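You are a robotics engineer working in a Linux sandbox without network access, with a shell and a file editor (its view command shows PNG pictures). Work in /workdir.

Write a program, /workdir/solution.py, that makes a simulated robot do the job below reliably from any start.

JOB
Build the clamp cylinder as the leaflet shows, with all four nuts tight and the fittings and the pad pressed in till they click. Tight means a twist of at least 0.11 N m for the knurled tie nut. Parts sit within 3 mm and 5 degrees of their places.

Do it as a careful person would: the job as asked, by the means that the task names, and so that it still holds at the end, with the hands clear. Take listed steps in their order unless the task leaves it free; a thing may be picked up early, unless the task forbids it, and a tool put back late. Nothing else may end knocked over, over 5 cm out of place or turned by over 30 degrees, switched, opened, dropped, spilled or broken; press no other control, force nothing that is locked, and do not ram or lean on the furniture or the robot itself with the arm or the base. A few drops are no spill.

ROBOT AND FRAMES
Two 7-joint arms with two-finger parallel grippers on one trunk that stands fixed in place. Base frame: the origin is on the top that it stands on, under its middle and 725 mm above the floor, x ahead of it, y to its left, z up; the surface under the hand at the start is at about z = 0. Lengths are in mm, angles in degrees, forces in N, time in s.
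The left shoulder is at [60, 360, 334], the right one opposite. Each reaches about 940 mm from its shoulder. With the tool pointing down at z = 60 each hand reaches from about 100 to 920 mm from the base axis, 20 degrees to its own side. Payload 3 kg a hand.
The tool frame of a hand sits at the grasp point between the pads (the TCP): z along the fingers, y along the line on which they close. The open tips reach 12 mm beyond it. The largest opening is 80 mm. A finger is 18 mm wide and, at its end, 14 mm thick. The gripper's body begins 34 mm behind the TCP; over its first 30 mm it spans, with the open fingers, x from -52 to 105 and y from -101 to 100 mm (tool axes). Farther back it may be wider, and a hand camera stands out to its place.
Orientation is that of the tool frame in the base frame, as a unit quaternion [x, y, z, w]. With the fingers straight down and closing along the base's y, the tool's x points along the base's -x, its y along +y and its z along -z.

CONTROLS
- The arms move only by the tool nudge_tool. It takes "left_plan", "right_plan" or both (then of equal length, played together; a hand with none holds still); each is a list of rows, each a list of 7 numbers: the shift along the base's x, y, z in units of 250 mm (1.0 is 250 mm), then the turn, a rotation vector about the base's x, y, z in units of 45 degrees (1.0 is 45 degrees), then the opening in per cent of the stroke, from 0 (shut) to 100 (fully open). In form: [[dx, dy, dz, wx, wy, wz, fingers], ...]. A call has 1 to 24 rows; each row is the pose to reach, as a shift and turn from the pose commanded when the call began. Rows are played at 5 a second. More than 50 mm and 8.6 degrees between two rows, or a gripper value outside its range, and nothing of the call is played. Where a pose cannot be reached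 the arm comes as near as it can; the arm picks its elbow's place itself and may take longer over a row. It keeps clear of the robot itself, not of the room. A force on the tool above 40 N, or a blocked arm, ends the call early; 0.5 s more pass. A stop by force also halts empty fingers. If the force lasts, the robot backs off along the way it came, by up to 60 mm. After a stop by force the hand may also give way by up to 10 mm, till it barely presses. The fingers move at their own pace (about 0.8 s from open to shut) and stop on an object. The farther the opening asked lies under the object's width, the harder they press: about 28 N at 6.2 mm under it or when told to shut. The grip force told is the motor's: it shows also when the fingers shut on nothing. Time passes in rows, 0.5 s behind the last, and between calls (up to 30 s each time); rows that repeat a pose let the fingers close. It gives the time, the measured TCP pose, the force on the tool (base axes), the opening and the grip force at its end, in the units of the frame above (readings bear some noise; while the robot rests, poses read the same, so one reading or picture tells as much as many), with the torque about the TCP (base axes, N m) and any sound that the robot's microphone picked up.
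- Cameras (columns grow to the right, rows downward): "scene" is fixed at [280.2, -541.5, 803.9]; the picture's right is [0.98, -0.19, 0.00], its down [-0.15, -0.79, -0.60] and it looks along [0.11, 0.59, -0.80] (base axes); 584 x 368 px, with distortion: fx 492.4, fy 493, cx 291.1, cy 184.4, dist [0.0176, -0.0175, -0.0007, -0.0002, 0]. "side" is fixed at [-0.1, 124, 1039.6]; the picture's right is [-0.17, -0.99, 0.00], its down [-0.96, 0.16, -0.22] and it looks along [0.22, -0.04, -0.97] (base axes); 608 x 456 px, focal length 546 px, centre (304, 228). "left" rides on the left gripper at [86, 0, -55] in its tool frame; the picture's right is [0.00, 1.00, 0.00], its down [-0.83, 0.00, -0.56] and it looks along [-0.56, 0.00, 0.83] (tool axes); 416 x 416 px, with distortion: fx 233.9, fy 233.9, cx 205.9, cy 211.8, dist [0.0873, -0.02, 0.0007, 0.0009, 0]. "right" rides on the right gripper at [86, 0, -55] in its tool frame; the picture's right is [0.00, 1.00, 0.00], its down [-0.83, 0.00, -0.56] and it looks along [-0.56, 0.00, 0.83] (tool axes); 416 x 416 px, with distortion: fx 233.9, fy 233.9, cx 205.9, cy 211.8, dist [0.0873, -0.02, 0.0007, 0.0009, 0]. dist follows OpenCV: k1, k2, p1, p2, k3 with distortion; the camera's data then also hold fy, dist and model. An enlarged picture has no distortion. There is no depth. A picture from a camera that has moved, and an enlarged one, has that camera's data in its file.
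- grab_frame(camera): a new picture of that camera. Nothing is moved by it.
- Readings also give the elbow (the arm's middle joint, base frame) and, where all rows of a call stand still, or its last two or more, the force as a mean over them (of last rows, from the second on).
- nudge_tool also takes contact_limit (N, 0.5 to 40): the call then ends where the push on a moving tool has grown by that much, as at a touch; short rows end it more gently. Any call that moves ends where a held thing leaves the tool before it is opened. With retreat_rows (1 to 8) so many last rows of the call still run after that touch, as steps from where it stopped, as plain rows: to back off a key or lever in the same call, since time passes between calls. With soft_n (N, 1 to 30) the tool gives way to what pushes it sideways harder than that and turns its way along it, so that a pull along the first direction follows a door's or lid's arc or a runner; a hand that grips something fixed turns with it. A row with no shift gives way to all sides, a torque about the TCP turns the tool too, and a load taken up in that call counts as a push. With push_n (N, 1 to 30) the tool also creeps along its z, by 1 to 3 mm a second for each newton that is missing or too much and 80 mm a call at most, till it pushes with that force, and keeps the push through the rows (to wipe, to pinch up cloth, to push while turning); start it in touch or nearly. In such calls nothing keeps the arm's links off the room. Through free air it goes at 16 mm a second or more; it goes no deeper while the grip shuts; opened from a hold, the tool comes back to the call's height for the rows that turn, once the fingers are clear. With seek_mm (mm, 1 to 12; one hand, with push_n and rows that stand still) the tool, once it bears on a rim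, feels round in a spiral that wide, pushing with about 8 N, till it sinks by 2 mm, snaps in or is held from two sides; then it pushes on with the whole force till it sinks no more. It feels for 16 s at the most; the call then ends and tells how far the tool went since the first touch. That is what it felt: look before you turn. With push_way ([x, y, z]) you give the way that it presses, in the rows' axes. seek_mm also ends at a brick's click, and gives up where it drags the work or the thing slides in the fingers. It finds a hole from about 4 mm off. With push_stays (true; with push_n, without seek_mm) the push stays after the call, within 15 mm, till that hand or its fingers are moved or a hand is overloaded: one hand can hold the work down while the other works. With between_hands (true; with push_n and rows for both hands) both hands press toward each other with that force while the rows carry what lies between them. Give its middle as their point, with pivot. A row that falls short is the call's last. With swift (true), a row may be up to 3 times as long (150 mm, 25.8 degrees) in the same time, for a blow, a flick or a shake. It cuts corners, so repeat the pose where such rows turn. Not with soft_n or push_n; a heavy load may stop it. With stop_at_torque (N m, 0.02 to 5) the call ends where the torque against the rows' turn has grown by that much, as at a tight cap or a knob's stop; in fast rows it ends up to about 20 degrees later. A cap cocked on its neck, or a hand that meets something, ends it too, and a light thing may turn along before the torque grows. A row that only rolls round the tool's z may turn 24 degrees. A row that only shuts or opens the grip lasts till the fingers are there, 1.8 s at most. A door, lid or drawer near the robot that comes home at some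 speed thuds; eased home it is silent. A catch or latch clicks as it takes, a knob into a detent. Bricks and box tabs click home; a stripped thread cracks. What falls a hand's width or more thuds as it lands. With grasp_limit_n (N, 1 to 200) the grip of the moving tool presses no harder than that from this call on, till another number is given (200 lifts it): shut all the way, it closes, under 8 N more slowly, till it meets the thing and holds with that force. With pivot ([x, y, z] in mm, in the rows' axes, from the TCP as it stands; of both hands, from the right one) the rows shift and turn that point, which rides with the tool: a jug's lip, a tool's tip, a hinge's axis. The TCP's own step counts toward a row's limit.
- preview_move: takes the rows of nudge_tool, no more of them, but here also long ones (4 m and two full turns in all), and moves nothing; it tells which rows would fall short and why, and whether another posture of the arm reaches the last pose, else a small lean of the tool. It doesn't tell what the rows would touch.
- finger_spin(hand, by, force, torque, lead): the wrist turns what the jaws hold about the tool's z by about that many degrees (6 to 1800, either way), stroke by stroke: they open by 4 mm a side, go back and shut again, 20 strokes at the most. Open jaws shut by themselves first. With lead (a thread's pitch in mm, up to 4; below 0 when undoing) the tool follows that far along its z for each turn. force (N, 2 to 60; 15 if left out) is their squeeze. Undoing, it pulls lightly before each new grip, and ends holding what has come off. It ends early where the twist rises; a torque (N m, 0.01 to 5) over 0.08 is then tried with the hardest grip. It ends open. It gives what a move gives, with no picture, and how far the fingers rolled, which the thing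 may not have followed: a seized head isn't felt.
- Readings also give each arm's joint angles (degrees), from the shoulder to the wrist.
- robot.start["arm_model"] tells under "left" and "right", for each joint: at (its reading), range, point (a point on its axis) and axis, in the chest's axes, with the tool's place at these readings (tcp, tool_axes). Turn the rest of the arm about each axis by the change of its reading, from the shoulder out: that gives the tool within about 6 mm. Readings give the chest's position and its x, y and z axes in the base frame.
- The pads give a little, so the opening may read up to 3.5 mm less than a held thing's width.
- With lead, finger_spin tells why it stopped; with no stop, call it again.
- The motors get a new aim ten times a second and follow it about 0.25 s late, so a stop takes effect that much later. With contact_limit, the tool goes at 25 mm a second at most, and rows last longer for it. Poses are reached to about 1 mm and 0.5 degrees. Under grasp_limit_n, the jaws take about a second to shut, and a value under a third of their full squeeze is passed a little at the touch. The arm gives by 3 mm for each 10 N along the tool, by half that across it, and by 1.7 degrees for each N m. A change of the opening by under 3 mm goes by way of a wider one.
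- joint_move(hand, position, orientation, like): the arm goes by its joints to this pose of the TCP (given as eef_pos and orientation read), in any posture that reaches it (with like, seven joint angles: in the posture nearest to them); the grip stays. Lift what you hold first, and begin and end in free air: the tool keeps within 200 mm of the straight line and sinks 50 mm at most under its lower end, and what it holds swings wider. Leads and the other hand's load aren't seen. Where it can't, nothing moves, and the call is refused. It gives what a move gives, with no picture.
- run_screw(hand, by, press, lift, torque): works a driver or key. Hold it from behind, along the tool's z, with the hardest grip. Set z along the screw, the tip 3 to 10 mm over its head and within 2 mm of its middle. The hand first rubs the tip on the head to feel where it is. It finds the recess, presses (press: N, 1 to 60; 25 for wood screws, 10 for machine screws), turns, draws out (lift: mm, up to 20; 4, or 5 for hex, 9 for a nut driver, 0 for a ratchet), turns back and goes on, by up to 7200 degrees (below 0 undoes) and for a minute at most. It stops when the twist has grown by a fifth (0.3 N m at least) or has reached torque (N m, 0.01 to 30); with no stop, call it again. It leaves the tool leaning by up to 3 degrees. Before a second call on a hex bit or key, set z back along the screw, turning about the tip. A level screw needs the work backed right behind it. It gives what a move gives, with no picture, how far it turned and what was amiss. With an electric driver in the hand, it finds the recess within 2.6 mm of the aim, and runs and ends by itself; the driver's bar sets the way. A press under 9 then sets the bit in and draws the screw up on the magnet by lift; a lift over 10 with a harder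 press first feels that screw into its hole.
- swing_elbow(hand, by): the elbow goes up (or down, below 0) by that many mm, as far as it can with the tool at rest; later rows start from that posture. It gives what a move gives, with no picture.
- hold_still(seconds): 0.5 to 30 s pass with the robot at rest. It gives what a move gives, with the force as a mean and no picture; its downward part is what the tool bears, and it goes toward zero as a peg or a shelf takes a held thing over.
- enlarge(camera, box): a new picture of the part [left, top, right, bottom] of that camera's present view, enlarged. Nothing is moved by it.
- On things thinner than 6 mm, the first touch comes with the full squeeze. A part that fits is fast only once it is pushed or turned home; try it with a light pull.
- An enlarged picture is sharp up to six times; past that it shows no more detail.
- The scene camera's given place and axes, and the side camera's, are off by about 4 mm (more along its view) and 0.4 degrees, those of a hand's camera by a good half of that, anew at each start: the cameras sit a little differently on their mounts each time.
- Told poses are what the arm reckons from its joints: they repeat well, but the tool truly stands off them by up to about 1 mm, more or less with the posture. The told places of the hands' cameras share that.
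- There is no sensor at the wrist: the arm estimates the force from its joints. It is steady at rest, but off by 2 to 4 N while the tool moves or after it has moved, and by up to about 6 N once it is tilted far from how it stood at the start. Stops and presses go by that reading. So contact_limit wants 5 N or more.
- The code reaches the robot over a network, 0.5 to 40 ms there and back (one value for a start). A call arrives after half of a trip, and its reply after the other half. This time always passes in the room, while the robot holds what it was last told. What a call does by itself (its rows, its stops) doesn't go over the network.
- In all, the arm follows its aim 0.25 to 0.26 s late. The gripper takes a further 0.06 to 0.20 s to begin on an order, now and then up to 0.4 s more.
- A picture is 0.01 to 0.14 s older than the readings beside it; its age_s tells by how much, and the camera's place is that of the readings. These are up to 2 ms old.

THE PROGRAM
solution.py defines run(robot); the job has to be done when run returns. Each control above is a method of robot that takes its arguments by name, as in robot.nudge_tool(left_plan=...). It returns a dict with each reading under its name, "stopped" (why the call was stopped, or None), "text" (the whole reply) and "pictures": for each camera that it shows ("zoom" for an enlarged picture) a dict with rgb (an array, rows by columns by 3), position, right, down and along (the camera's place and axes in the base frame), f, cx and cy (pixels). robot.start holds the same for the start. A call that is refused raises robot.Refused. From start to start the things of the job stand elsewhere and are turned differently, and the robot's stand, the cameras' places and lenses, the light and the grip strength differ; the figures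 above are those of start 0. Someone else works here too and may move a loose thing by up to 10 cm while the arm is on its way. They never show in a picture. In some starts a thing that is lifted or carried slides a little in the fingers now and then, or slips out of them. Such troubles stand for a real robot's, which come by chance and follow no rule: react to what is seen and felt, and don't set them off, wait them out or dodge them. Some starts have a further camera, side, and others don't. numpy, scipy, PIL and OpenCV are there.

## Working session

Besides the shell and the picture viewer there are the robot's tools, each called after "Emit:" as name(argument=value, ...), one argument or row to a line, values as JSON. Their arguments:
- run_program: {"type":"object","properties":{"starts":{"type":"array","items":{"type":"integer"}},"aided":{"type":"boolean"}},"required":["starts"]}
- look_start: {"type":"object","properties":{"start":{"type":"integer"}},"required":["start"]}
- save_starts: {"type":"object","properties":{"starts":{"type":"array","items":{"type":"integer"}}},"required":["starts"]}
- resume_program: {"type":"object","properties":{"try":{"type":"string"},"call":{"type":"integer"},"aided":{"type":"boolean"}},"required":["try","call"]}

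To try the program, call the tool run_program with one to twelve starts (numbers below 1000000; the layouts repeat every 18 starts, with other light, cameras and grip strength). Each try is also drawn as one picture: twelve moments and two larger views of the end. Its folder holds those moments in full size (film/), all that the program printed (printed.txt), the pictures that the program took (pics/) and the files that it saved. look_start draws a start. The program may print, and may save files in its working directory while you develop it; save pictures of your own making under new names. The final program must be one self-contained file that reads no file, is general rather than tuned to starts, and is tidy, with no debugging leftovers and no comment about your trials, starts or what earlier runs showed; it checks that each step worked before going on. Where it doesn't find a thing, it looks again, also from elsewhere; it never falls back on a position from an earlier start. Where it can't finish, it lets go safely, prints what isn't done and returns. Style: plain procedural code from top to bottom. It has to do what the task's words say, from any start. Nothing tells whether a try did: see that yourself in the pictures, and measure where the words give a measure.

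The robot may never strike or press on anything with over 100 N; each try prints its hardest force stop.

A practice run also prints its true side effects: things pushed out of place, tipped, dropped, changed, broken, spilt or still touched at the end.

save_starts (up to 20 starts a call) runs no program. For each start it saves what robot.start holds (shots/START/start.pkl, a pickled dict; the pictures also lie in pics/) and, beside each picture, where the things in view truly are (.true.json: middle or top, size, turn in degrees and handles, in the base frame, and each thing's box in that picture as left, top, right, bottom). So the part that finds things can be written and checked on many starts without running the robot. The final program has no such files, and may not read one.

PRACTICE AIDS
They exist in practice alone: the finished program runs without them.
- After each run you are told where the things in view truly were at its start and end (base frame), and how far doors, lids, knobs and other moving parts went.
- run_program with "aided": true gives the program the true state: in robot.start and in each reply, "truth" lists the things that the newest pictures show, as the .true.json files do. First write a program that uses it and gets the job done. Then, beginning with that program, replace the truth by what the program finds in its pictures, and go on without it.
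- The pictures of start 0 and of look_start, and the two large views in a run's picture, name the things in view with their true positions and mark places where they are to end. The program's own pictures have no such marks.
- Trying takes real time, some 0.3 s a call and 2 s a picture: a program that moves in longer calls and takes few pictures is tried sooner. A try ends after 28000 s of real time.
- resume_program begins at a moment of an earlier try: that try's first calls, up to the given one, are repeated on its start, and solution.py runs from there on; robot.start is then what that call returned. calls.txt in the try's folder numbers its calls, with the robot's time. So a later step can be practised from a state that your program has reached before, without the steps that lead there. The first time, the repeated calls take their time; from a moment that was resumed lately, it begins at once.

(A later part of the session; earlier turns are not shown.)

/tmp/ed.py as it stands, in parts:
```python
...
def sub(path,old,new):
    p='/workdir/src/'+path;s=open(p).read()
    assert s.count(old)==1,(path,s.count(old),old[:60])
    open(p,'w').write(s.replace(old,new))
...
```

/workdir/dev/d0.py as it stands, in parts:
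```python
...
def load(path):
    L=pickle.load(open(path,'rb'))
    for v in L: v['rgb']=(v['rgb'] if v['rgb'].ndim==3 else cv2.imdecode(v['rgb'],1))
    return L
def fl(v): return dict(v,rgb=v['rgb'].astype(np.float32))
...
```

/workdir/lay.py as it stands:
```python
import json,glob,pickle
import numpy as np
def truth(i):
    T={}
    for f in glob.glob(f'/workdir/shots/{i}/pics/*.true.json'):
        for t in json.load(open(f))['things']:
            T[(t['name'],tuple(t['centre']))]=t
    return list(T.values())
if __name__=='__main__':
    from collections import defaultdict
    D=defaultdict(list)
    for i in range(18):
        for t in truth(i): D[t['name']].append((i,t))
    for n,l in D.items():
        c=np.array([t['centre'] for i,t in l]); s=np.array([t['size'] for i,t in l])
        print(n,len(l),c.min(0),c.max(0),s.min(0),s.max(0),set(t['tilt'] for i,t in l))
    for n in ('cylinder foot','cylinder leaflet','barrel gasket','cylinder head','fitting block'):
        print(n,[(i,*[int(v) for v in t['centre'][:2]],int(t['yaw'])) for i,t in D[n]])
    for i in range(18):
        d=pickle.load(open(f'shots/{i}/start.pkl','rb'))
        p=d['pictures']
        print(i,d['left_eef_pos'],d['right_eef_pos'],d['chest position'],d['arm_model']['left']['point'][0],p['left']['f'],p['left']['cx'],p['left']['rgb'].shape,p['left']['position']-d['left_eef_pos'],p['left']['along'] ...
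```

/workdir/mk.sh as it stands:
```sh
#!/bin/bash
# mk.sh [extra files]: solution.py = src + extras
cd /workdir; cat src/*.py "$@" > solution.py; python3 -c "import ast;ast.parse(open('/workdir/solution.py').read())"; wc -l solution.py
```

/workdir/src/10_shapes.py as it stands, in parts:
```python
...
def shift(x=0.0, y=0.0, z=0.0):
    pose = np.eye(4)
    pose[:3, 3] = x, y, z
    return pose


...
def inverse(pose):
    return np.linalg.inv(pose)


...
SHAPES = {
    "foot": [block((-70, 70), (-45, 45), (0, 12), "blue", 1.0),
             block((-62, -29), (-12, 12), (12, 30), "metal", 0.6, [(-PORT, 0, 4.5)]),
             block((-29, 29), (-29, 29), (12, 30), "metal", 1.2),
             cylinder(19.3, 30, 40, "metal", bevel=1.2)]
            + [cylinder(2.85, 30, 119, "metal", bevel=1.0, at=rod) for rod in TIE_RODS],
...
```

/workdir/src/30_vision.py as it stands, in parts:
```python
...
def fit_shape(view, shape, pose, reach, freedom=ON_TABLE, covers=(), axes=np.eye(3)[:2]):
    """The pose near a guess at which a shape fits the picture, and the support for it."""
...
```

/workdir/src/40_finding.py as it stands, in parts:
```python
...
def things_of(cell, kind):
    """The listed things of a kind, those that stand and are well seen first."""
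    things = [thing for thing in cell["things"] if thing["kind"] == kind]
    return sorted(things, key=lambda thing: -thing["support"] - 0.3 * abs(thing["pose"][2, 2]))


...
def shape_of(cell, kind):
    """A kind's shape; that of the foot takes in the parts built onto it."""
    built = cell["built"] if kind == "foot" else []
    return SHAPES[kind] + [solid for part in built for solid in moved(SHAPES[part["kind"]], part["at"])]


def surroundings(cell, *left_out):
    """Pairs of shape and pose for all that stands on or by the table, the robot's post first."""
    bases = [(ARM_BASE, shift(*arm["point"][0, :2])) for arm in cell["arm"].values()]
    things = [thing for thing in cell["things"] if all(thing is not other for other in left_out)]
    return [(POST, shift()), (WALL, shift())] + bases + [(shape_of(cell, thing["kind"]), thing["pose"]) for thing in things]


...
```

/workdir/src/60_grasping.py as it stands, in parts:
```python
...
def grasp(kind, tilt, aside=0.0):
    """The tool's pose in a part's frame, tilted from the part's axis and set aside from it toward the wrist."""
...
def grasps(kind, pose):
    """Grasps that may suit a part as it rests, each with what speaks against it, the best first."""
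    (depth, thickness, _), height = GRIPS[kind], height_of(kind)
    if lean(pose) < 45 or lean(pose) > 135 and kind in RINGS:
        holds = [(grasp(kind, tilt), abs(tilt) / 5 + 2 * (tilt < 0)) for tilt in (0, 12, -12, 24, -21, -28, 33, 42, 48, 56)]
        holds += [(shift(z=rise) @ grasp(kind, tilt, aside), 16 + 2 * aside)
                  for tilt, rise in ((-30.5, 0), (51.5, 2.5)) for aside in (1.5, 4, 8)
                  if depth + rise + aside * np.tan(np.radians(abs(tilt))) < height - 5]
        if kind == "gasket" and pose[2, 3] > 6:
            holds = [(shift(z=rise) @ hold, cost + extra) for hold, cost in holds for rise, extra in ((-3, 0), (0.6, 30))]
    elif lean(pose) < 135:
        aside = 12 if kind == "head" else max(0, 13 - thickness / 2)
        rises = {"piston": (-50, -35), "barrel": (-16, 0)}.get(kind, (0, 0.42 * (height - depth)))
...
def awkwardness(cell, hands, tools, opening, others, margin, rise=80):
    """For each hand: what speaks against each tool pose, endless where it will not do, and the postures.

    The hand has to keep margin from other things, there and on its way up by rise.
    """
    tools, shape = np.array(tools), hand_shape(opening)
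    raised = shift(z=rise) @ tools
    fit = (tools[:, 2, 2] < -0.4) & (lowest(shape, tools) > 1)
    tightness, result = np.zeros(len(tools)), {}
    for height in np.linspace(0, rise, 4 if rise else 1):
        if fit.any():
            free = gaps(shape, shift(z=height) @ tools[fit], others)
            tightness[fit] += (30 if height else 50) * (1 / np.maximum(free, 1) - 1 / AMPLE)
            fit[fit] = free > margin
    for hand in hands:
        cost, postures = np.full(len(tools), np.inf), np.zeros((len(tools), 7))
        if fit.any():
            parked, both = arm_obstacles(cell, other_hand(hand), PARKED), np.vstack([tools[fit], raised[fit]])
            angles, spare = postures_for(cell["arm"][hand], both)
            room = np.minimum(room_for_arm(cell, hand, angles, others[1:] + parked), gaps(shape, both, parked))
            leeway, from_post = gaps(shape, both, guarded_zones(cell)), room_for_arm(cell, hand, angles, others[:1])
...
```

```bash
cd /workdir && cat dev/t4.py dev/t7.py dev/dbg.py dev/res.py dev/drop.py; cat lg.sh ev.sh dr.sh; cat dev/ed.py
```

```text
exec(open('/workdir/dev/d0.py').read())
import os
def fake_cell(i):
    d=pickle.load(open(f'/workdir/shots/{i%18}/start.pkl','rb'))
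    cell={"reading":dict(d),"heard":"","lens":d["pictures"],"arm":{h:read_arm(d,h) for h in HANDS},"mount":dict.fromkeys(HANDS,CAMERA),"opening":dict.fromkeys(HANDS,OPEN),"held":dict.fromkeys(HANDS),"table colour":{},"things":[],"built":[],"unreached":[],"last seen":{},"mistaken":[]}
    for k,P,t in true_things(i):
        if k=='leaflet': P=P@turn(z=90)@shift(-96.5)@LEAFLET_SLOPE
        if t['tilt']>45 and k!='leaflet': P=shift(*t['centre'][:2])@turn(z=LY)@shift(-15.5)@resting_poses(k)[1]
        if k!='gasket rest': cell['things'].append({'kind':k,'pose':P,'support':.7})
        if k=='gasket': cell['things'].append({'kind':'gasket rest','pose':shift(z=-12)@P@turn(z=90),'support':.7})
    return cell
LY=144
def put(cell,h,T,q0=None):
    q,s=postures_for(cell['arm'][h],[T]);q=q if q0 is None else [q0];r=cell['reading']
    r[h+'_eef_pos']=T[:3,3];r[h+'_orientation']=Rotation.from_matrix(T[:3,:3]).as_quat();r[h+'_joint angles']=q[0];r[h+'_width']=cell['opening'][h]
def travel(cell,h,goal,q0=None):
    if is_at(cell,h,goal): return ''
    t=time.time();p=route(cell,h,goal);put(cell,h,goal,q0)
    if p is None: print('    NO ROUTE',h,goal[:3,3]);return 'X'
    return '%d/%d(%.1fs)'%(len(p),max(q[2,3] for q in p),time.time()-t)
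if __name__=='__main__':
  for i in ([int(a) for a in sys.argv[1:]] or range(18)):
    cell=fake_cell(i);print('layout',i,things_of(cell,'foot')[0]['pose'][:2,3]);out=[];T0=time.time()
    for h,x,y,z,a,b in LOOKOUTS[:2]: put(cell,h,shift(x,y,z)@pointing_down(a,b))
    foot=things_of(cell,'foot')[0]
    if not is_workable(cell,foot['pose']):
        for n,P in enumerate(itertools.islice(better_places(cell,foot),25)):
            if is_workable(cell,P):
                pl=plan_slide(cell,foot,P);print('    FOOT',n,step_between(foot['pose'],P),pl and (pl['hand'],pl['cost'],round(np.degrees(np.arcsin(pl['hold'][2,0])))),round(time.time()-T0))
                if pl: foot['pose']=P;break
    print('    check %.0fs'%(time.time()-T0))
    if os.environ.get('FOOT'): continue
    for step in STACK+NUTS+CLICKED:
        k=step['kind'];foot=things_of(cell,'foot')[0]
        if not things_of(cell,k): out.append(k+' none');cell['built'].append(dict(step));continue
        thing=things_of(cell,k)[0];t=time.time()
        goals=alike(k,foot['pose']@shift(*step['at'][:2],step['let go']))
        plan=plan_transfer(cell,thing,goals) if lean(thing['pose'])<45 else None
        if plan is None:
            p2=plan_transfer(cell,thing,free_places(cell,thing,shift()))
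            print('   ',k,thing['pose'][:2,3],'RELAY',p2 and (p2['hand'],round(p2['cost']),p2['goal'][:2,3]))
            if p2: thing['pose']=p2['goal'];plan=plan_transfer(cell,thing,goals)
        if plan is None: print('   ',k,'NO PLAN');cell['built'].append(dict(step));continue
        h=plan['hand'];hold=plan['hold'];dt=time.time()-t
        take_over(cell,h);cell['opening'][h]=GRIPS[k][1]+FINGER_ROOM
        r1=travel(cell,h,shift(z=80)@plan['start']@hold);cell['opening'][h]=GRIPS[k][1];put(cell,h,shift(z=30)@plan['start']@hold);forget(cell,thing)
        cell['held'][h]={'kind':k,'pose':inverse(hold)}
        r2=travel(cell,h,shift(z=step['entry']-step['let go']+50)@plan['goal']@hold);cell['held'][h]=None
        cell['built'].append(dict(step))
        T=plan['goal']@hold;put(cell,h,shift(z=max(35,150-T[2,3]))@T)
        tilt=round(np.degrees(np.arcsin(hold[2,0])))
        out.append('%s %s%s c%.0f'%(k[:4],h[0].upper(),tilt or '',plan['cost'])+(' %.1fs %s %s'%(dt,r1,r2) if len(sys.argv)==2 else ''))
        if k=='nut':
            cell['built'][-1]['at']=step['at']-[0,0,6]
            try: q=plan_turning(cell,cell['built'][-1]);out.append('(%s%d %d)'%(q['hand'][0].upper(),round(180-lean(q['axis'])),q['half']))
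            except TypeError: out.append('(NOTURN)')
    print('   ',', '.join(out),'%.0fs'%(time.time()-T0),flush=True)
exec(open('/workdir/dev/t4.py').read().split("if __name__")[0])
rng=np.random.default_rng(int(sys.argv[1]))
trace=[]
def pick_up(cell,thing,plan): cell['cur']=thing;trace.append('%s%.0f/c%.0f'%(plan['hand'][0],np.degrees(np.arctan2(plan['hold'][2,0],-plan['hold'][2,2])),plan['cost']))
def put_down(cell,hand,goal):
    t=cell['cur'];R=min(resting_poses(t['kind']),key=lambda R:abs(lean(R)-lean(goal)))
    t['pose']=shift(*goal[:2,3])@turn(z=heading(goal))@R;trace.append('->%.0f'%lean(goal))
def find(cell,kind):
    if not things_of(cell,kind): raise Setback('lost')
    return things_of(cell,kind)[0]
for n,step in enumerate(STEPS):
    kind=step['kind']
    if len(sys.argv)>2 and kind not in sys.argv[2:] or n in(7,8,9): continue
    for R in resting_poses(kind)[1:]:
      for rep in range(2):
        lay=int(rng.integers(18));cell=fake_cell(lay);cell['built']=[dict(s) for s in STEPS[:n]]
        at=things_of(cell,kind)[0]['pose'][:2,3]
        cell['things']=[t for t in cell['things'] if t['kind'] not in [s['kind'] for s in STEPS[:n+1]]]
        for h in HANDS: put(cell,h,parking_pose(cell,h),PARKED)
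        while 1:
            P=shift(*at+rng.normal(0,60,2))@turn(z=rng.uniform(0,360))@R
            if gaps(SHAPES[kind],[P],surroundings(cell))[0]>0: break
        cell['things'].append({'kind':kind,'pose':P,'support':1});trace.clear();t=time.time()
        try: fetch(cell,step);res='ok'
        except Setback as e: res='FAIL'
        print(kind,round(lean(R)),'L%d'%lay,P[:2,3].round(),'h%.0f'%heading(P),'gap%.0f'%gaps(SHAPES[kind],[P],surroundings(cell,*things_of(cell,kind)))[0],res,' '.join(trace),'%.0fs'%(time.time()-t),flush=True)


# ======== development only
import pickle,time,traceback
np.set_printoptions(precision=1,suppress=True,linewidth=200)
LOG=[];_T0=time.time();_C={}
def _p(*a): print('%6.1f'%_C['cell']['reading']['t'] if _C else '',*a)
def _pose(P): return '%s h%.0f l%.0f'%(P[:3,3],heading(P),lean(P))
_take=take_view
def take_view(cell,hand,box):
    v=_take(cell,hand,box); LOG.append(dict(v,rgb=v['rgb'].astype(np.uint8),side=hand,t=cell['reading']['t'],n=len(LOG),things=[dict(t) for t in cell['things']],built=[dict(b) for b in cell['built']],held=dict(cell['held'][hand] or {}),by=[f.name for f in traceback.extract_stack()[-6:-1]]));v['n']=len(LOG)-1;_C['calls']=_C.get('calls',0)+1;return v
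_call=call
def call(cell,control,**k):
    _C['cell']=cell;_C['calls']=_C.get('calls',0)+1
    try: r=_call(cell,control,**k)
    except Setback as e: _p('   REFUSED',control,str(e)[:300]);raise
    h=k.get('hand') or ('left' if 'left_plan' in k else 'right')
    if control!='hold_still':
        _p('   #%d'%_C['calls'],h[0],control[:5],len(k.get(h+'_plan',[])),{a:b for a,b in k.items() if a in('contact_limit','push_n','seek_mm','stop_at_torque')} or '',r[h+'_eef_pos'],'F',r[h+'_contact_force'],'w',r[h+'_width'],r[h+'_grip_force'],np.array(r[h+'_joint angles']).astype(int),r.get('heard') or '',(r['stopped'] or '')[11:110])
    if 'crack' in str(r.get('heard')): _ev('CRACK')
    if r.get('truth'): _C['truth']=r['truth']
    return r
def _wrap(name,after=None,before=None):
    f=globals()[name]
    def g(*a,**k):
        t=time.time()
        if before: _p(name,before(*a,**k))
        try: r=f(*a,**k)
        except (Setback,NotDone) as e:
            if not hasattr(e,'told'): e.told=1;_p('!! %s in %s: %s'%(type(e).__name__,name,e));_C.setdefault('events',[]).append('%.0f %s: %s'%(_C['cell']['reading']['t'],_C.get('kind'),e))
            raise
        if after: _p(' ',name,after(r,*a,**k),'(%.1fs)'%(time.time()-t))
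        return r
    globals()[name]=g
def _mark(cell,tag):
    _C['kind']=tag
    pickle.dump({k:v for k,v in cell.items() if k not in('robot','reading')},open('cell_%d.pkl'%_C.get('calls',0),'wb'))
    return '========== %s call %d real %.0f'%(tag,_C.get('calls',0),time.time()-_T0)
_wrap('recognise',lambda r,c,v,kinds,px,lv:'v%d %s %s -> %s'%(v['n'],kinds,list(lv),r and (r['kind'],round(r['support'],2),_pose(r['pose']))))
_wrap('find_leaflet',lambda r,v:(round(r['support'],2),r['pose'] is not None and _pose(r['pose'])))
_wrap('forget',lambda r,c,t:t['kind'])
_wrap('calibrate_camera',lambda r,c,h:(step_between(CAMERA,c['mount'][h])))
_wrap('plan_transfer',lambda r,c,t,g:r and (r['hand'],round(r['cost']),'tilt %.0f'%(180-lean(r['hold'])),_pose(t['pose'])))
_wrap('route',lambda r,c,h,g:r and len(r))
_wrap('is_workable',lambda r,c,p:(r,_pose(p)))
_cg=check_grip
def check_grip(c,h):
    b=c['held'][h]['pose'];_cg(c,h)
    if c['held'][h]['pose'] is not b: _ev('SLIDE %s'%step_between(b,c['held'][h]['pose']))
def _ev(x): _p('!!',x);_C.setdefault('events',[]).append('%.0f %s: %s'%(_C['cell']['reading']['t'],_C.get('kind'),x))
_wrap('check_grip')
_wrap('is_seated',lambda r,*a:r or _ev('NOT SEEN SEATED'))
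_wrap('fit_in_views',lambda r,v,s,p,*a:(_pose(r),step_between(p,r)))
_wrap('line_up',lambda r,*a:_pose(r))
_wrap('lower',lambda r,c,h,s,z,sl:'want %.1f got %.1f off %s'%(z,height_over(c,h,s),((tool_pose(c,h)@c['held'][h]['pose'])-s)[:2,3]))
_wrap('centre_on_nut',lambda r,c,p:'gap %.2f axis %s'%(r,p['axis'][:3,3]))
_wrap('add_part',None,lambda c,s:_mark(c,s['kind']))
_wrap('place_foot',None,lambda c:_mark(c,'foot'))
_wrap('go_to_nut',lambda r,*a:(r['hand'],r['half'],r['bias']),lambda c,n:_mark(c,'turning'))
for _n in ('travel','pick_up','set_in','put_down','make_handy','run_down','tighten','find','give_back','fetch','do_step','close_in','take_hold','slide_foot','locate_foot'): _wrap(_n)
_wrap('look_over',None,lambda c,s:s)
_wrap('hides_foot',lambda r,*a:r)
_wrap('make_handy',None,lambda c,t:_pose(t['pose']))
_wrap('put_down',None,lambda c,h,g:_pose(g))
_fit=fit_shape
def fit_shape(view,shape,pose,*a,**k):
    r=_fit(view,shape,pose,*a,**k);who=traceback.extract_stack()[-2].name
    if who not in('<genexpr>','<listcomp>'): _p('    fit',who,'v%s'%view.get('n'),'%.2f'%r[1],step_between(pose,r[0]))
    return r
_run=run
def run(robot):
    try: _run(robot)
    except Exception: traceback.print_exc(file=__import__('sys').stdout);_C.setdefault('events',[]).append(traceback.format_exc()[-400:])
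    finally:
        for v in LOG: v['rgb']=cv2.imencode('.png',v['rgb'])[1]
        pickle.dump(LOG,open('log.pkl','wb'))
    print(' '*3000)
    print('END t=%.0f real=%.0f built=%d'%(_C['cell']['reading']['t'],time.time()-_T0,len(_C['cell']['built'])),_C.get('events',[])[:8])
def resume(robot,path):
    cell=pickle.load(open('/workdir/runs/'+path,'rb'));cell.update(robot=robot,reading=robot.start);_C['cell']=cell;return cell
def tru(name,above=-1): return [(t['centre'],t['yaw'],t['tilt']) for t in _C.get('truth',[]) if name in t['name'] and t['centre'][2]>above]
def extra(r): return {k:v for k,v in r.items() if not k.startswith(('left_','right_','chest')) and k not in('text','truth','pictures','t','arm_model') and v is not None}
def new_cell(robot):
    return {"robot": robot, "reading": robot.start, "heard": "", "lens": robot.start.get("pictures"),
            "arm": {hand: read_arm(robot.start, hand) for hand in HANDS},
            "mount": dict.fromkeys(HANDS, CAMERA), "opening": dict.fromkeys(HANDS, OPEN),
            "held": dict.fromkeys(HANDS), "table colour": {}, "things": [], "built": [], "unreached":[],"last seen":{},"mistaken":[]}

# ---- development only: lets parts fall on purpose to practise finding them again
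_D={'left':0,'rng':None}
_follow=follow
def follow(cell,hand,poses):
    held=cell['held'][hand]
    if held and _D['left'] and 'line_up' in [f.name for f in traceback.extract_stack()]:
        _D['left']-=1;k=min(int(_D['rng'].integers(4,12)),max(3,len(poses)-8));start=tool_pose(cell,hand)
        poses=straight(start,poses[0],44)[:-1]+poses
        o=min(80,held['width']+30)
        call(cell,'nudge_tool',**{hand+'_plan':[row(step_between(start,p),0 if i<k-3 else o) for i,p in enumerate(poses[:k])]})
        cell['opening'][hand]=o;cell['held'][hand]=None;cell['last seen'][held['kind']]=tool_pose(cell,hand)[:3,3]
        raise Setback('DROP from %.0f'%poses[k-1][2,3])
    return _follow(cell,hand,poses)
_N={'gasket':'barrel gasket','barrel':'cylinder barrel','head':'cylinder head','bush':'rod bush','red fitting':'red air','blue fitting':'blue air'}
_scan=scan
def scan(cell,hand,near=None,wanted=None):
    _scan(cell,hand,near,wanted)
    if wanted:
        r=cell['robot'].grab_frame(camera=hand);_C['calls']+=1
        _p('TRUTH',wanted,[(t['centre'],t['yaw'],t['tilt']) for t in r.get('truth',[]) if _N.get(wanted,wanted) in t['name']])
def _run(robot):
    cell=new_cell(robot);_C['cell']=cell;_D['rng']=np.random.default_rng(int(abs(robot.start['right_eef_pos'][0])*10))
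    keep_trying(cell,3,get_ready);keep_trying(cell,4,place_foot)
    for n,step in enumerate(STEPS):
        if n in (8,9): continue
        _D['left']=int(not(step['kind']=='buffer ring' and things_of(cell,'buffer ring')[0]['pose'][0,3]<130))
        try: keep_trying(cell,8,add_part,step)
        except NotDone as e:
            _ev('LOST');_D['left']=0
            if step['kind'] in('barrel','piston','head') or busy_hand(cell): break
            cell['built'].append(dict(step))
    _C['events']=[e for e in _C.get('events',[]) if 'DROP' not in e]
#!/bin/bash
# lg.sh run from to [pattern to drop]
awk -v a=$2 -v b=$3 '$1+0>=a && $1+0<=b' runs/$1/printed.txt | grep -vE "route|fit locate|${4:-zzzz}" | sed -E 's/\[ *-?[0-9]+( +-?[0-9]+){6}\]//; s/array//; s/\(0\.0s\)//; s/the force on the tool changed by as much.*/CONTACT/; s/contact_limit/cl/; s/ \((left|right) hand\)//' | tr -s ' ' | cut -c1-170
#!/bin/bash
# ev.sh run: steps and events
for d in runs/$1*; do echo "== $d"; grep -E "=====|!!|Not done|could not|not parked" $d/printed.txt | awk '/=====/{printf "%d:%s ",$1,substr($4,1,4);next} {printf "\n   %s\n",substr($0,1,130)}' | grep -v '^$' | head -${2:-14}; done
#!/bin/bash
# dr.sh run t0 t1: the story of a recovery
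awk -v a=$2 -v b=$3 '$1+0>=a && $1+0<=b' runs/$1/printed.txt | grep -E "!!|TRUTH.*[0-9]|recognise.*${4:--> \(}|plan_transfer|fit close_in|put_down|look_over" | sed -E 's/\([0-9.]+s\)//; s/Setback in //; s/recognise/rec/; s/plan_transfer/plan/' | tr -s ' ' | uniq -f1 | cut -c1-150
import re
def sub(path,old,new):
    p='/workdir/src/'+path;s=open(p).read()
    assert s.count(old)==1,(path,s.count(old),old[:60])
    open(p,'w').write(s.replace(old,new))
def func(path,name,new):
    p='/workdir/src/'+path;s=open(p).read()
    m=re.search(r'^def %s\(.*?(?=^\S|\Z)'%name,s,re.S|re.M) if False else re.search(r'^def %s\(.*\n(?:(?:[ ].*)?\n)*'%name,s,re.M)
    assert m,name
    open(p,'w').write(s[:m.start()]+(new.strip('\n')+'\n\n\n' if new.strip() else '')+s[m.end():])
```

```bash
cd /workdir && cat > /tmp/e.py <<'EOF'
exec(open('/workdir/dev/ed.py').read())
sub('60_grasping.py','''    for height in np.linspace(0, rise, 4 if rise else 1):''','''    for height in np.unique(rise * np.array([0, 0.05, 0.35, 0.67, 1])):''')
sub('60_grasping.py','''(30 if height else 50) * (1 /''','''(35 if height else 10) * (1 /''')
EOF
python3 /tmp/e.py && ./mk.sh && (python3 dev/t4.py 0 1 2 3 4 5 6 7 8 > /tmp/a.txt & python3 dev/t4.py 9 10 11 12 13 14 15 16 17 > /tmp/b.txt; wait; cat /tmp/a.txt /tmp/b.txt | cut -c1-330)
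```

```text
1925 solution.py
layout 0 [328. 106.]
    check 3s
    gask R48 c41, barr R24 c29, pist R12 c19, buff R24 c20, head R33 c22, bush L24 c34, nut L c19, (L0 46), nut R24 c24, (R0 46), nut R c15, (R0 46), nut R12 c20, (R0 46), red  L42 c43, blue L c20, pad R c18 42s
layout 1 [401. 284.]
    check 2s
    gask R c18, barr R c17, pist R c13, buff R33 c22, head L33 c55, bush L c27, nut R c20, (R0 46), nut R c16, (R0 46), nut L c22, (L0 46), nut R c18, (R0 46), red  R42 c33, blue L24 c26, pad R c16 36s
layout 2 [316. 116.]
    check 3s
    red fitting [451.  84.] RELAY ('right', 13, array([310., -60.]))
    gask R c17, barr R c16, pist R24 c17, buff L48 c53, head R42 c28, bush R c22, nut R c16, (R0 46), nut R c17, (R0 46), nut R12 c19, (R0 46), nut R c18, (R0 46), red  R42 c37, blue R c16, pad R c13 35s
layout 3 [343. 153.]
    check 3s
    gask R c18, barr R c15, pist R-28 c19, buff R c15, head R33 c24, bush R33 c31, nut R c15, (R0 46), nut R c13, (R0 46), nut L24 c23, (R0 46), nut R c24, (R0 46), red  L42 c34, blue R c19, pad R-30 c37 34s
layout 4 [309. 385.]
    FOOT 5 [ 51. -45.   0.   0.   0. -25.] ('right', np.float64(12.951402254154468), 0) 14
    check 14s
    gask R12 c22, barr R c16, pist R c19, buff R-28 c103, head L24 c27, bush R c26, nut R c15, (R0 46), nut L24 c26, (R0 46), nut L33 c25, (R0 46), nut R c21, (R0 46), red  L56 c67, blue R c19, pad R24 c19 44s
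layout 5 [308. -37.]
    check 2s
    gask R c19, barr R c18, pist R33 c19, buff R c18, head L48 c72, bush L c23, nut L c14, (L0 46), nut L12 c22, (L0 46), nut L c15, (L0 40), nut L c20, (L0 46), red  R42 c35, blue L c21, pad L c15 31s
layout 6 [194.  62.]
    check 4s
    gask R12 c21, barr R33 c44, pist R12 c16, buff R24 c22, head R42 c58, bush R12 c30, nut R24 c19, (L0 46), nut R12 c20, (R0 40), nut R24 c20, (R0 46), nut L12 c21, (R0 46), red  L42 c33, blue R24 c25, pad R12 c15 34s
layout 7 [172. -22.]
    FOOT 0 [ 108. -118.    0.    0.    0.    0.] ('left', np.float64(15.319759739931982), 24) 7
    check 7s
    gask R24 c25, barr R12 c26, pist L c17, buff L c17, head L c18, bush L24 c32, nut L24 c20, (L0 46), nut L c14, (L0 46), nut L c15, (L0 46), nut L12 c19, (L0 46), red  L42 c41, blue L12 c21, pad R12 c23 40s
layout 8 [434. 230.]
    check 2s
    gask R c20, barr R c20, pist R c12, buff R c14, head R c19, bush L12 c32, nut L c15, (R0 46), nut L c17, (L0 46), nut L c16, (R0 46), nut L c16, (L0 46), red  L42 c38, blue L c18, pad L c15 34s
layout 9 [319.   8.]
    check 4s
    red fitting [ 417.54 -144.11] RELAY None
    red fitting NO PLAN
    gask R c22, barr R c16, pist R c14, buff R24 c22, head R33 c23, bush L56 c40, nut L c17, (L0 46), nut R c19, (R0 46), nut L-12 c24, (L0 46), nut L c16, (R0 46), blue L c19, pad R c17 37s
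layout 10 [218.  83.]
    check 5s
    gask R c18, barr R c17, pist R c16, buff R c15, head R c31, bush R33 c33, nut R33 c56, (R0 46), nut R24 c22, (R0 46), nut R24 c22, (R0 46), nut R12 c17, (R0 46), red  L42 c35, blue L24 c26, pad R c16 42s
layout 11 [327.  60.]
    check 3s
    gask R24 c23, barr R c16, pist R c13, buff R c16, head R33 c23, bush L42 c39, nut L42 c40, (R0 46), nut L c16, (L0 46), nut L33 c23, (L0 46), nut L24 c29, (R0 46), red  L42 c32, blue L24 c23, pad L c17 32s
layout 12 [151. -84.]
    FOOT 0 [ 49. -16.   0.   0.   0. 100.] ('left', np.float64(22.172225385321948), 24) 8
    check 8s
    gask L12 c23, barr L c19, pist L24 c19, buff R24 c25, head L c26, bush L c24, nut L12 c18, (L0 46), nut L-12 c23, (L0 46), nut L c15, (L0 46), nut L c18, (L0 46), red  L42 c32, blue L12 c21, pad R24 c24 39s
layout 13 [270. -78.]
    check 3s
    gask R33 c25, barr L c19, pist R24 c21, buff R12 c19, head R24 c22, bush L c25, nut L12 c17, (L0 46), nut L c15, (L0 46), nut L c16, (L0 46), nut L c14, (L0 46), red  L42 c34, blue L c16, pad R12 c20 33s
layout 14 [312. 285.]
    FOOT 15 [108.  -5.   0.   0.   0. -25.] ('right', np.float64(9.942221730132728), 0) 33
    check 33s
    gask R12 c22, barr L c25, pist R c16, buff R-30 c111, head R c58, bush R c25, nut R c15, (R0 46), nut R c18, (R0 46), nut R c15, (R0 46), nut R c15, (R0 46), red  R42 c43, blue R33 c23, pad L12 c22 60s
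layout 15 [270. -10.]
    check 3s
    gask R12 c21, barr R c17, pist R c14, buff R c18, head L12 c55, bush L c23, nut L c17, (L0 46), nut L c16, (L0 46), nut L c17, (L0 46), nut L c15, (L0 46), red  L42 c38, blue L c18, pad R c18 36s
layout 16 [617.  10.]
    check 3s
    gask R-12 c25, barr R c15, pist R c13, buff R c15, head L c24, bush L c22, nut L c17, (L0 34), nut L c18, (L0 17), nut L c14, (L0 23), nut L c14, (R0 46), red  L42 c33, blue L c29, pad R c15 35s
layout 17 [377. 229.]
    check 3s
    gask L24 c25, barr R c21, pist R c12, buff L48 c34, head R c20, bush L48 c53, nut R c18, (R0 46), nut R c13, (R0 46), nut R c14, (R0 46), nut R42 c31, (R0 46), red  L56 c54, blue L c20, pad L12 c18 35s
```

```bash
cd /workdir && cat > /tmp/e.py <<'EOF'
exec(open('/workdir/dev/ed.py').read())
sub('60_grasping.py','''        holds = [(grasp(kind, tilt), abs(tilt) / 5 + 2 * (tilt < 0)) for tilt in (0, 12, -12, 24, -21, -28, 33, 42, 48, 56)]''',
'''        holds = [(grasp(kind, tilt), abs(tilt) / 5 + (tilt / 25) ** 2 + 2 * (tilt < 0))
                 for tilt in (0, 12, -12, 24, -21, -28, 33, 42, 48, 56)]''')
EOF
python3 /tmp/e.py && ./mk.sh; cat dev/d0.py dev/t8.py; ls runs | tail -12
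```

```text
1926 solution.py
import sys;sys.path.insert(0,'/workdir');sys.path.insert(0,'/workdir/dev')
import glob,pickle,time
exec(''.join(open(f).read() for f in sorted(glob.glob('/workdir/src/*.py'))))
from lay import truth
np.set_printoptions(precision=2,suppress=True,linewidth=200)
NAMES={'cylinder foot':'foot','barrel gasket':'gasket','cylinder barrel':'barrel','piston':'piston','buffer ring':'buffer ring','cylinder head':'head','rod bush':'bush','knurled tie nut':'nut','red air fitting':'red fitting','blue air fitting':'blue fitting','pressure pad':'pad','cylinder leaflet':'leaflet','fitting block':'fitting block','gasket rest':'gasket rest'}
def true_things(i):
    out=[]
    for t in truth(i%18):
        k=NAMES[t['name']];P=shift(*t['centre'][:2],t['foot_top_z'][0])@turn(z=t['yaw'])
        if k=='head': P=P@shift(-16.5)
        out.append((k,P,t))
    return out
def load(path):
    L=pickle.load(open(path,'rb'))
    for v in L: v['rgb']=(v['rgb'] if v['rgb'].ndim==3 else cv2.imdecode(v['rgb'],1))
    return L
def fl(v): return dict(v,rgb=v['rgb'].astype(np.float32))
def draw(im,view,edges,c=(255,0,255),s=1):
    for p in project(view,edges[:,:3]):
        cv2.circle(im,(int((p[0]+.5)*s),int((p[1]+.5)*s)),1 if s>1 else 0,c,-1)
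def save(tiles,cols,path='/tmp/m.png'):
    tiles=[np.clip(t,0,255).astype(np.uint8) for t in tiles];tiles+=[tiles[0]*0]*(-len(tiles)%cols)
    cv2.imwrite(path,np.vstack([np.hstack(tiles[k:k+cols]) for k in range(0,len(tiles),cols)])[...,::-1])
S18=[0,1,2,3,4,8,9,11,13,14,16,17]
# replays check_grip on logged pictures
exec(open('/workdir/dev/d0.py').read())
cur={}
def look_at_part(*a): return fl(cur['v'])
def tool_pose(*a): return cur['v']['tool']
def has_slipped(*a): return False
for r in sorted(sum((glob.glob('runs/%s*/log.pkl'%p) for p in sys.argv[1:]),[])):
    out=[]
    for v in load(r):
        if 'check_grip' in v['by'] and v['held']:
            cur['v']=v
            if 'seems' not in v['held']: held=dict(v['held']);first=True
            else: first=False
            cell={'held':{'x':held},'mount':{'x':inverse(v['tool'])@v['camera']}};b=held['pose']
            check_grip(cell,'x')
            R=v['tool'][:3,:3]
            if first: d=step_between(b,held['seems']);out.append('%s %.2f/%.1f'%(held['kind'][:4],held['support'],length(d[:3])))
            elif held['pose'] is not b: d=step_between(b,held['pose']);out.append('SLIDE t%.0f %s %.1f'%(v['t'],(R@d[:3]).round(1),d[4]))
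    print(r[5:16],', '.join(out))
028_start22
028_start23
028_start27
028_start32
029_start27
029_start30
029_start40
029_start41
030_start24
030_start34
030_start35
030_start58
```

```bash
cd /workdir && cat > dev/t10.py <<'EOF'
# replays the support measure on logged pictures
exec(open('/workdir/dev/d0.py').read())
for r in sorted(sum((glob.glob('runs/%s*/log.pkl'%p) for p in sys.argv[1:]),[])):
    out={}
    for v in load(r):
        by=v['by'];v=fl(v);cell={'things':v['things'],'built':v['built'],'arm':{}}
        if 'calibrate_camera' in by:
            m=inverse(v['tool'])@v['camera'];continue
        feet=things_of(cell,'foot')
        if 'locate_foot' in by and feet:
            s=fit_shape(v,shape_of(cell,'foot'),feet[0]['pose'],6,(20,20,1,0,0,20),v['hand']+v['load'])[1];out.setdefault('foot',[]).append(s)
        elif 'is_seated' in by and feet:
            st=v['built'][-1];seat=feet[0]['pose']@shift(*st['at'])
            s=fit_shape(v,SHAPES[st['kind']],seat,1,(1,1,.3,0,0,2),v['hand']+surroundings(cell))[1];out.setdefault('seated',[]).append('%s %.2f'%(st['kind'][:4],s))
        elif 'centre_on_nut' in by:
            st=v['built'][-1];seat=feet[0]['pose']@shift(*st['at'])
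            s=fit_shape(v,SHAPES['nut'],seat,4,(3,3,3,0,0,0),v['hand'],np.array([v['tool'][:3,1],[0,0,1]]))[1];out.setdefault('nut',[]).append(s)
    print(r,'foot',np.percentile(out['foot'],[0,10,50]),'nut',np.percentile(out.get('nut',[0]),[0,10,50]),out['seated'])
EOF
(python3 dev/t10.py 029_start27 029_start30 028_start22 > /tmp/a.txt & python3 dev/t10.py 029_start41 028_start23 028_start32 > /tmp/b.txt; wait; cat /tmp/a.txt /tmp/b.txt); python3 dev/t8.py 029
```

```text
runs/028_start22/log.pkl foot [0.53 0.53 0.59] nut [0. 0. 0.] ['gask 0.75', 'barr 0.58', 'pist 0.42', 'buff 0.73', 'head 0.58']
runs/029_start27/log.pkl foot [0.56 0.58 0.65] nut [0.5  0.52 0.58] ['gask 0.76', 'barr 0.64', 'pist 0.52', 'buff 0.42', 'head 0.82', 'bush 0.78', 'nut 0.61', 'nut 0.64', 'nut 0.61', 'nut 0.63', 'red  0.82', 'blue 0.73', 'pad 0.51']
runs/029_start30/log.pkl foot [0.47 0.62 0.68] nut [0.44 0.58 0.65] ['gask 0.74', 'barr 0.65', 'pist 0.46', 'buff 0.47', 'head 0.73', 'bush 0.71', 'nut 0.69', 'nut 0.73', 'nut 0.69', 'nut 0.63', 'red  0.80', 'blue 0.70', 'pad 0.42']
runs/028_start23/log.pkl foot [0.66 0.67 0.72] nut [0. 0. 0.] ['gask 0.82', 'barr 0.62', 'pist 0.46', 'buff 0.57']
runs/028_start32/log.pkl foot [0.03 0.58 0.63] nut [0.25 0.56 0.65] ['gask 0.73', 'barr 0.63', 'pist 0.48', 'buff 0.00', 'head 0.70', 'bush 0.68', 'nut 0.62', 'nut 0.69', 'nut 0.70', 'nut 0.72', 'red  0.89', 'blue 0.70', 'pad 0.39']
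runs/029_start41/log.pkl foot [0.54 0.58 0.67] nut [0.52 0.55 0.62] ['gask 0.81', 'barr 0.71', 'pist 0.57', 'buff 0.59', 'head 0.62', 'bush 0.66', 'nut 0.71', 'nut 0.66', 'nut 0.71', 'nut 0.66', 'red  0.79', 'blue 0.68', 'pad 0.52']
029_start27 gask 0.49/0.2, barr 0.55/1.3, pist 0.56/0.1, buff 0.62/0.8, head 0.62/0.6, bush 0.78/1.9, nut 0.64/0.9, nut 0.58/0.5, nut 0.63/0.2, nut 0.67/0.2, red  0.40/1.3, red  0.57/1.1, red  0.72/3.4, blue 0.48/0.6, pad 0.50/1.4
029_start30 gask 0.55/1.0, barr 0.58/0.3, pist 0.45/1.0, buff 0.80/1.4, head 0.80/0.5, bush 0.70/0.7, nut 0.72/1.6, nut 0.66/1.8, nut 0.66/0.6, nut 0.69/1.1, red  0.73/3.8, blue 0.67/1.4, pad 0.58/0.6
029_start40 gask 0.48/0.6, barr 0.59/0.6, pist 0.56/1.1
029_start41 gask 0.50/0.7, barr 0.55/0.3, SLIDE t82 [ 0.1  0.2 -2.6] -0.2, pist 0.48/1.3, buff 0.65/0.4, head 0.55/2.5, bush 0.63/1.9, nut 0.69/0.4, nut 0.58/0.5, nut 0.62/1.0, nut 0.68/0.7, red  0.72/2.1, red  0.73/3.0, blue 0.52/0.5, pad 0.64/1.1
```

```bash
cd /workdir && ./mk.sh dev/dbg.py
```

```text
2004 solution.py
```

Emit:
run_program(
  starts=[88,86,74,79],
)

```text
start 88: the program ran to its end; ended at 831 s after 523 calls; force stops 0; side effects: none; picture: runs/031_start88/film.png
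truly, at the start (base frame, mm): cylinder foot middle [617.0, 10.0, 60.0], turned 76.0 degrees; barrel gasket middle [208.0, 285.0, 14.0], turned -84.0 degrees; cylinder barrel middle [367.0, 145.0, 30.0], turned 71.0 degrees; piston middle [375.0, 351.0, 50.0], turned 131.0 degrees; buffer ring middle [430.0, 77.0, 5.0], turned 165.0 degrees; cylinder head middle [342.0, -178.0, 10.0], turned -175.0 degrees; rod bush middle [278.0, -24.0, 11.0], turned 77.0 degrees; knurled tie nut middle [202.0, -6.0, 7.0], turned -139.0 degrees; knurled tie nut middle [497.0, -12.0, 7.0], turned 17.0 degrees; knurled tie nut middle [248.0, -112.0, 7.0], turned -102.0 degrees; knurled tie nut middle [336.0, -57.0, 7.0], turned -152.0 degrees; red air fitting middle [227.0, 88.0, 16.0], turned -148.0 degrees; blue air fitting middle [458.0, 244.0, 16.0], turned 103.0 degrees; pressure pad middle [333.0, 213.0, 9.0], turned 171.0 degrees; cylinder leaflet middle [603.0, 358.0, 133.0], turned -93.0 degrees; fitting block middle [445.0, -50.0, 10.0], turned -90.0 degrees
truly, at the end (base frame, mm): cylinder foot middle [621.0, 8.0, 60.0], turned 74.0 degrees; barrel gasket middle [621.0, 8.0, 32.0], turned 89.0 degrees; cylinder barrel middle [621.0, 8.0, 64.0], turned 54.0 degrees; piston middle [622.0, 8.0, 90.0], turned 138.0 degrees; buffer ring middle [622.0, 9.0, 61.0], turned 93.0 degrees; cylinder head middle [626.0, 23.0, 100.0], turned 73.0 degrees; rod bush middle [621.0, 8.0, 109.0], turned -38.0 degrees; knurled tie nut middle [607.0, 34.0, 117.0], turned 169.0 degrees; knurled tie nut middle [647.0, 22.0, 117.0], turned -126.0 degrees; knurled tie nut middle [595.0, -6.0, 117.0], turned -78.0 degrees; knurled tie nut middle [635.0, -18.0, 117.0], turned -122.0 degrees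; red air fitting middle [607.0, -40.0, 36.0], turned 167.0 degrees; blue air fitting middle [635.0, 55.0, 115.0], turned -4.0 degrees; pressure pad middle [622.0, 8.0, 139.0], turned 115.0 degrees; cylinder leaflet middle [604.0, 358.0, 133.0], turned -93.0 degrees
                                                                                                                                                                                                                                                                                                                                                                                                                                                                                                                                                                                                                                                                                                                                                                                                                                                                                                                                                                                                                                                                                                                                                                                                                                                                                                                                                                                                                                                                                                                                                                                                                                                                                                                                                                                                                                                                                                                                                                                                                                                                                                                                                                                                                     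                                                                                                                                                                                                                                                                                           
END t=831 real=1548 built=13 ['192 head: the part is no longer where it was seen']

start 86: the program ran to its end; ended at 314 s after 249 calls; force stops 0; side effects: none; picture: runs/031_start86/film.png
truly, at the start (base frame, mm): cylinder foot middle [312.0, 285.0, 60.0], turned 3.0 degrees; barrel gasket middle [303.0, 394.0, 14.0], turned -121.0 degrees; cylinder barrel middle [380.0, 556.0, 30.0], turned -177.0 degrees; piston middle [318.0, 170.0, 50.0], turned 76.0 degrees; buffer ring middle [167.0, 315.0, 5.0], turned -43.0 degrees; cylinder head middle [99.0, 121.0, 10.0], turned 140.0 degrees; rod bush middle [459.0, 180.0, 11.0], turned 16.0 degrees; knurled tie nut middle [281.0, 85.0, 7.0], turned 76.0 degrees; knurled tie nut middle [490.0, -92.0, 7.0], turned 163.0 degrees; knurled tie nut middle [294.0, -85.0, 7.0], turned 80.0 degrees; knurled tie nut middle [290.0, 16.0, 7.0], turned -168.0 degrees; red air fitting middle [102.0, 199.0, 16.0], turned -162.0 degrees; blue air fitting middle [173.0, 234.0, 16.0], turned 129.0 degrees; pressure pad middle [400.0, 414.0, 9.0], turned -32.0 degrees; cylinder leaflet middle [623.0, 393.0, 133.0], turned -89.0 degrees; fitting block middle [445.0, 50.0, 10.0], turned -90.0 degrees
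truly, at the end (base frame, mm): cylinder foot middle [420.0, 281.0, 60.0], turned 28.0 degrees; barrel gasket middle [420.0, 282.0, 32.0], turned -154.0 degrees; cylinder barrel middle [420.0, 280.0, 64.0], turned 101.0 degrees; piston middle [420.0, 280.0, 90.0], turned 94.0 degrees; buffer ring middle [167.0, 315.0, 5.0], turned -43.0 degrees; cylinder head middle [99.0, 121.0, 10.0], turned 140.0 degrees; rod bush middle [459.0, 180.0, 11.0], turned 16.0 degrees; knurled tie nut middle [281.0, 85.0, 7.0], turned 76.0 degrees; knurled tie nut middle [490.0, -92.0, 7.0], turned 163.0 degrees; knurled tie nut middle [294.0, -85.0, 7.0], turned 80.0 degrees; knurled tie nut middle [290.0, 16.0, 7.0], turned -168.0 degrees; red air fitting middle [102.0, 199.0, 16.0], turned -162.0 degrees; blue air fitting middle [173.0, 234.0, 16.0], turned 129.0 degrees; pressure pad middle [400.0, 414.0, 9.0], turned -32.0 degrees; cylinder leaflet middle [623.0, 393.0, 133.0], turned -89.0 degrees; gasket rest middle [303.0, 394.0, 6.0], turned -121.0 degrees
                                                                                                                                                                                                                                                                                                                                                                                                                                                                                                                                                                                                                                                                                                                                                                                                                                                                                                                                                                                                                                                                                                                                                                                                                                                                                                                                                                                      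                                                                                                                                                                                                                                                                                                                                                                                                                                                                                                                                                                                                                                                                                                                         
END t=314 real=466 built=3 ['197 buffer ring: the fingers do not get to the part', '201 buffer ring: the fingers do not get to the part', '205 buffer ring: the fingers do not get to the part', '209 buffer ring: the fingers do not get to the part', '212 buffer ring: the fingers do not get to the part', '216 buffer ring: the fingers do not get to the part', '221 buffer ring: the fingers do not get to the part', '225 buffer ring: the fingers do not get to the part']

start 74: the program ran to its end; ended at 752 s after 506 calls; force stops 0; side effects: none; picture: runs/031_start74/film.png
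truly, at the start (base frame, mm): cylinder foot middle [316.0, 116.0, 60.0], turned 2.0 degrees; barrel gasket middle [293.0, 240.0, 14.0], turned -111.0 degrees; cylinder barrel middle [451.0, 271.0, 30.0], turned -156.0 degrees; piston middle [141.0, 56.0, 50.0], turned -114.0 degrees; buffer ring middle [88.0, 224.0, 5.0], turned -178.0 degrees; cylinder head middle [216.0, -197.0, 10.0], turned 65.0 degrees; rod bush middle [521.0, -195.0, 11.0], turned 106.0 degrees; knurled tie nut middle [408.0, 35.0, 7.0], turned 157.0 degrees; knurled tie nut middle [400.0, -217.0, 7.0], turned -131.0 degrees; knurled tie nut middle [276.0, -77.0, 7.0], turned 108.0 degrees; knurled tie nut middle [181.0, -42.0, 7.0], turned 129.0 degrees; red air fitting middle [451.0, 84.0, 16.0], turned -117.0 degrees; blue air fitting middle [552.0, -59.0, 16.0], turned 142.0 degrees; pressure pad middle [354.0, 317.0, 9.0], turned -102.0 degrees; cylinder leaflet middle [610.0, 239.0, 133.0], turned -91.0 degrees; fitting block middle [445.0, -100.0, 10.0], turned -90.0 degrees
truly, at the end (base frame, mm): cylinder foot middle [318.0, 113.0, 60.0], turned 2.0 degrees; barrel gasket middle [317.0, 113.0, 32.0], turned -79.0 degrees; cylinder barrel middle [318.0, 114.0, 64.0], turned 161.0 degrees; piston middle [318.0, 113.0, 90.0], turned -131.0 degrees; cylinder head middle [333.0, 115.0, 100.0], turned 2.0 degrees; rod bush middle [318.0, 114.0, 109.0], turned -16.0 degrees; knurled tie nut middle [339.0, 93.0, 117.0], turned 165.0 degrees; knurled tie nut middle [296.0, 134.0, 117.0], turned -107.0 degrees; knurled tie nut middle [338.0, 135.0, 117.0], turned 86.0 degrees; knurled tie nut middle [297.0, 92.0, 117.0], turned 115.0 degrees; red air fitting middle [268.0, 112.0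, 36.0], turned 37.0 degrees; blue air fitting middle [367.0, 116.0, 115.0], turned -135.0 degrees; pressure pad middle [318.0, 113.0, 139.0], turned -80.0 degrees
                                                                                                                                                                                                                                                                                                                                                                                                                                                                                                                                                                                                                                                                                                                                                                                                                                                                                                                                                                                                                                                                                                                                                                                                                                                                                                                                                                                                                                                                                                                                                                                                                                                                                                                                                                                                                                                                                                                                                                                                                                                                                                                                                                                                                                                                                                                            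                                                                                                                                                                                                                                       
END t=752 real=1422 built=13 []

start 79: the program ran to its end; ended at 831 s after 548 calls; force stops 0; side effects: none; picture: runs/031_start79/film.png
truly, at the start (base frame, mm): cylinder foot middle [172.0, -22.0, 60.0], turned -4.0 degrees; barrel gasket middle [243.0, 192.0, 14.0], turned -75.0 degrees; cylinder barrel middle [352.0, 224.0, 30.0], turned -142.0 degrees; piston middle [327.0, 5.0, 50.0], turned 62.0 degrees; buffer ring middle [304.0, 77.0, 5.0], turned -58.0 degrees; cylinder head middle [339.0, -267.0, 10.0], turned -102.0 degrees; rod bush middle [165.0, -216.0, 11.0], turned 76.0 degrees; knurled tie nut middle [210.0, 90.0, 7.0], turned -43.0 degrees; knurled tie nut middle [440.0, -36.0, 7.0], turned 35.0 degrees; knurled tie nut middle [479.0, -323.0, 7.0], turned 54.0 degrees; knurled tie nut middle [593.0, -189.0, 7.0], turned -50.0 degrees; red air fitting middle [387.0, -17.0, 16.0], turned 128.0 degrees; blue air fitting middle [341.0, 161.0, 16.0], turned -62.0 degrees; pressure pad middle [261.0, 290.0, 9.0], turned 47.0 degrees; cylinder leaflet middle [629.0, 250.0, 133.0], turned -90.0 degrees; fitting block middle [445.0, -150.0, 10.0], turned -90.0 degrees
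truly, at the end (base frame, mm): cylinder foot middle [279.0, -142.0, 60.0], turned -6.0 degrees; barrel gasket middle [279.0, -142.0, 32.0], turned -21.0 degrees; cylinder barrel middle [279.0, -142.0, 64.0], turned 175.0 degrees; piston middle [278.0, -142.0, 90.0], turned 36.0 degrees; buffer ring middle [278.0, -143.0, 61.0], turned -92.0 degrees; cylinder head middle [294.0, -144.0, 100.0], turned -6.0 degrees; rod bush middle [278.0, -143.0, 109.0], turned -50.0 degrees; knurled tie nut middle [302.0, -124.0, 117.0], turned -152.0 degrees; knurled tie nut middle [256.0, -161.0, 117.0], turned -45.0 degrees; knurled tie nut middle [297.0, -165.0, 117.0], turned 53.0 degrees; knurled tie nut middle [260.0, -119.0, 117.0], turned -36.0 degrees; red air fitting middle [229.0, -137.0, 36.0], turned -38.0 degrees; blue air fitting middle [328.0, -148.0, 115.0], turned -28.0 degrees; pressure pad middle [278.0, -142.0, 139.0], turned -69.0 degrees
                                                                                                                                                                                                                                                                                                                                                                                                                                                                                                                                                                                                                                                                                                                                                                                                                                                                                                                                                                                                                                                                                                                                                                                                                                                                                                                                                                                                                                                                                            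                                                                                                                                                                                                                                                                                                                                                                                                                                                                                                                                                                                                                                                                                                                                                                                                                                                                                                                                                                                                                       
END t=831 real=1574 built=13 ['513 nut: SLIDE [-0.7  0.1  1.6 -0.   0.4 -0. ]']
```

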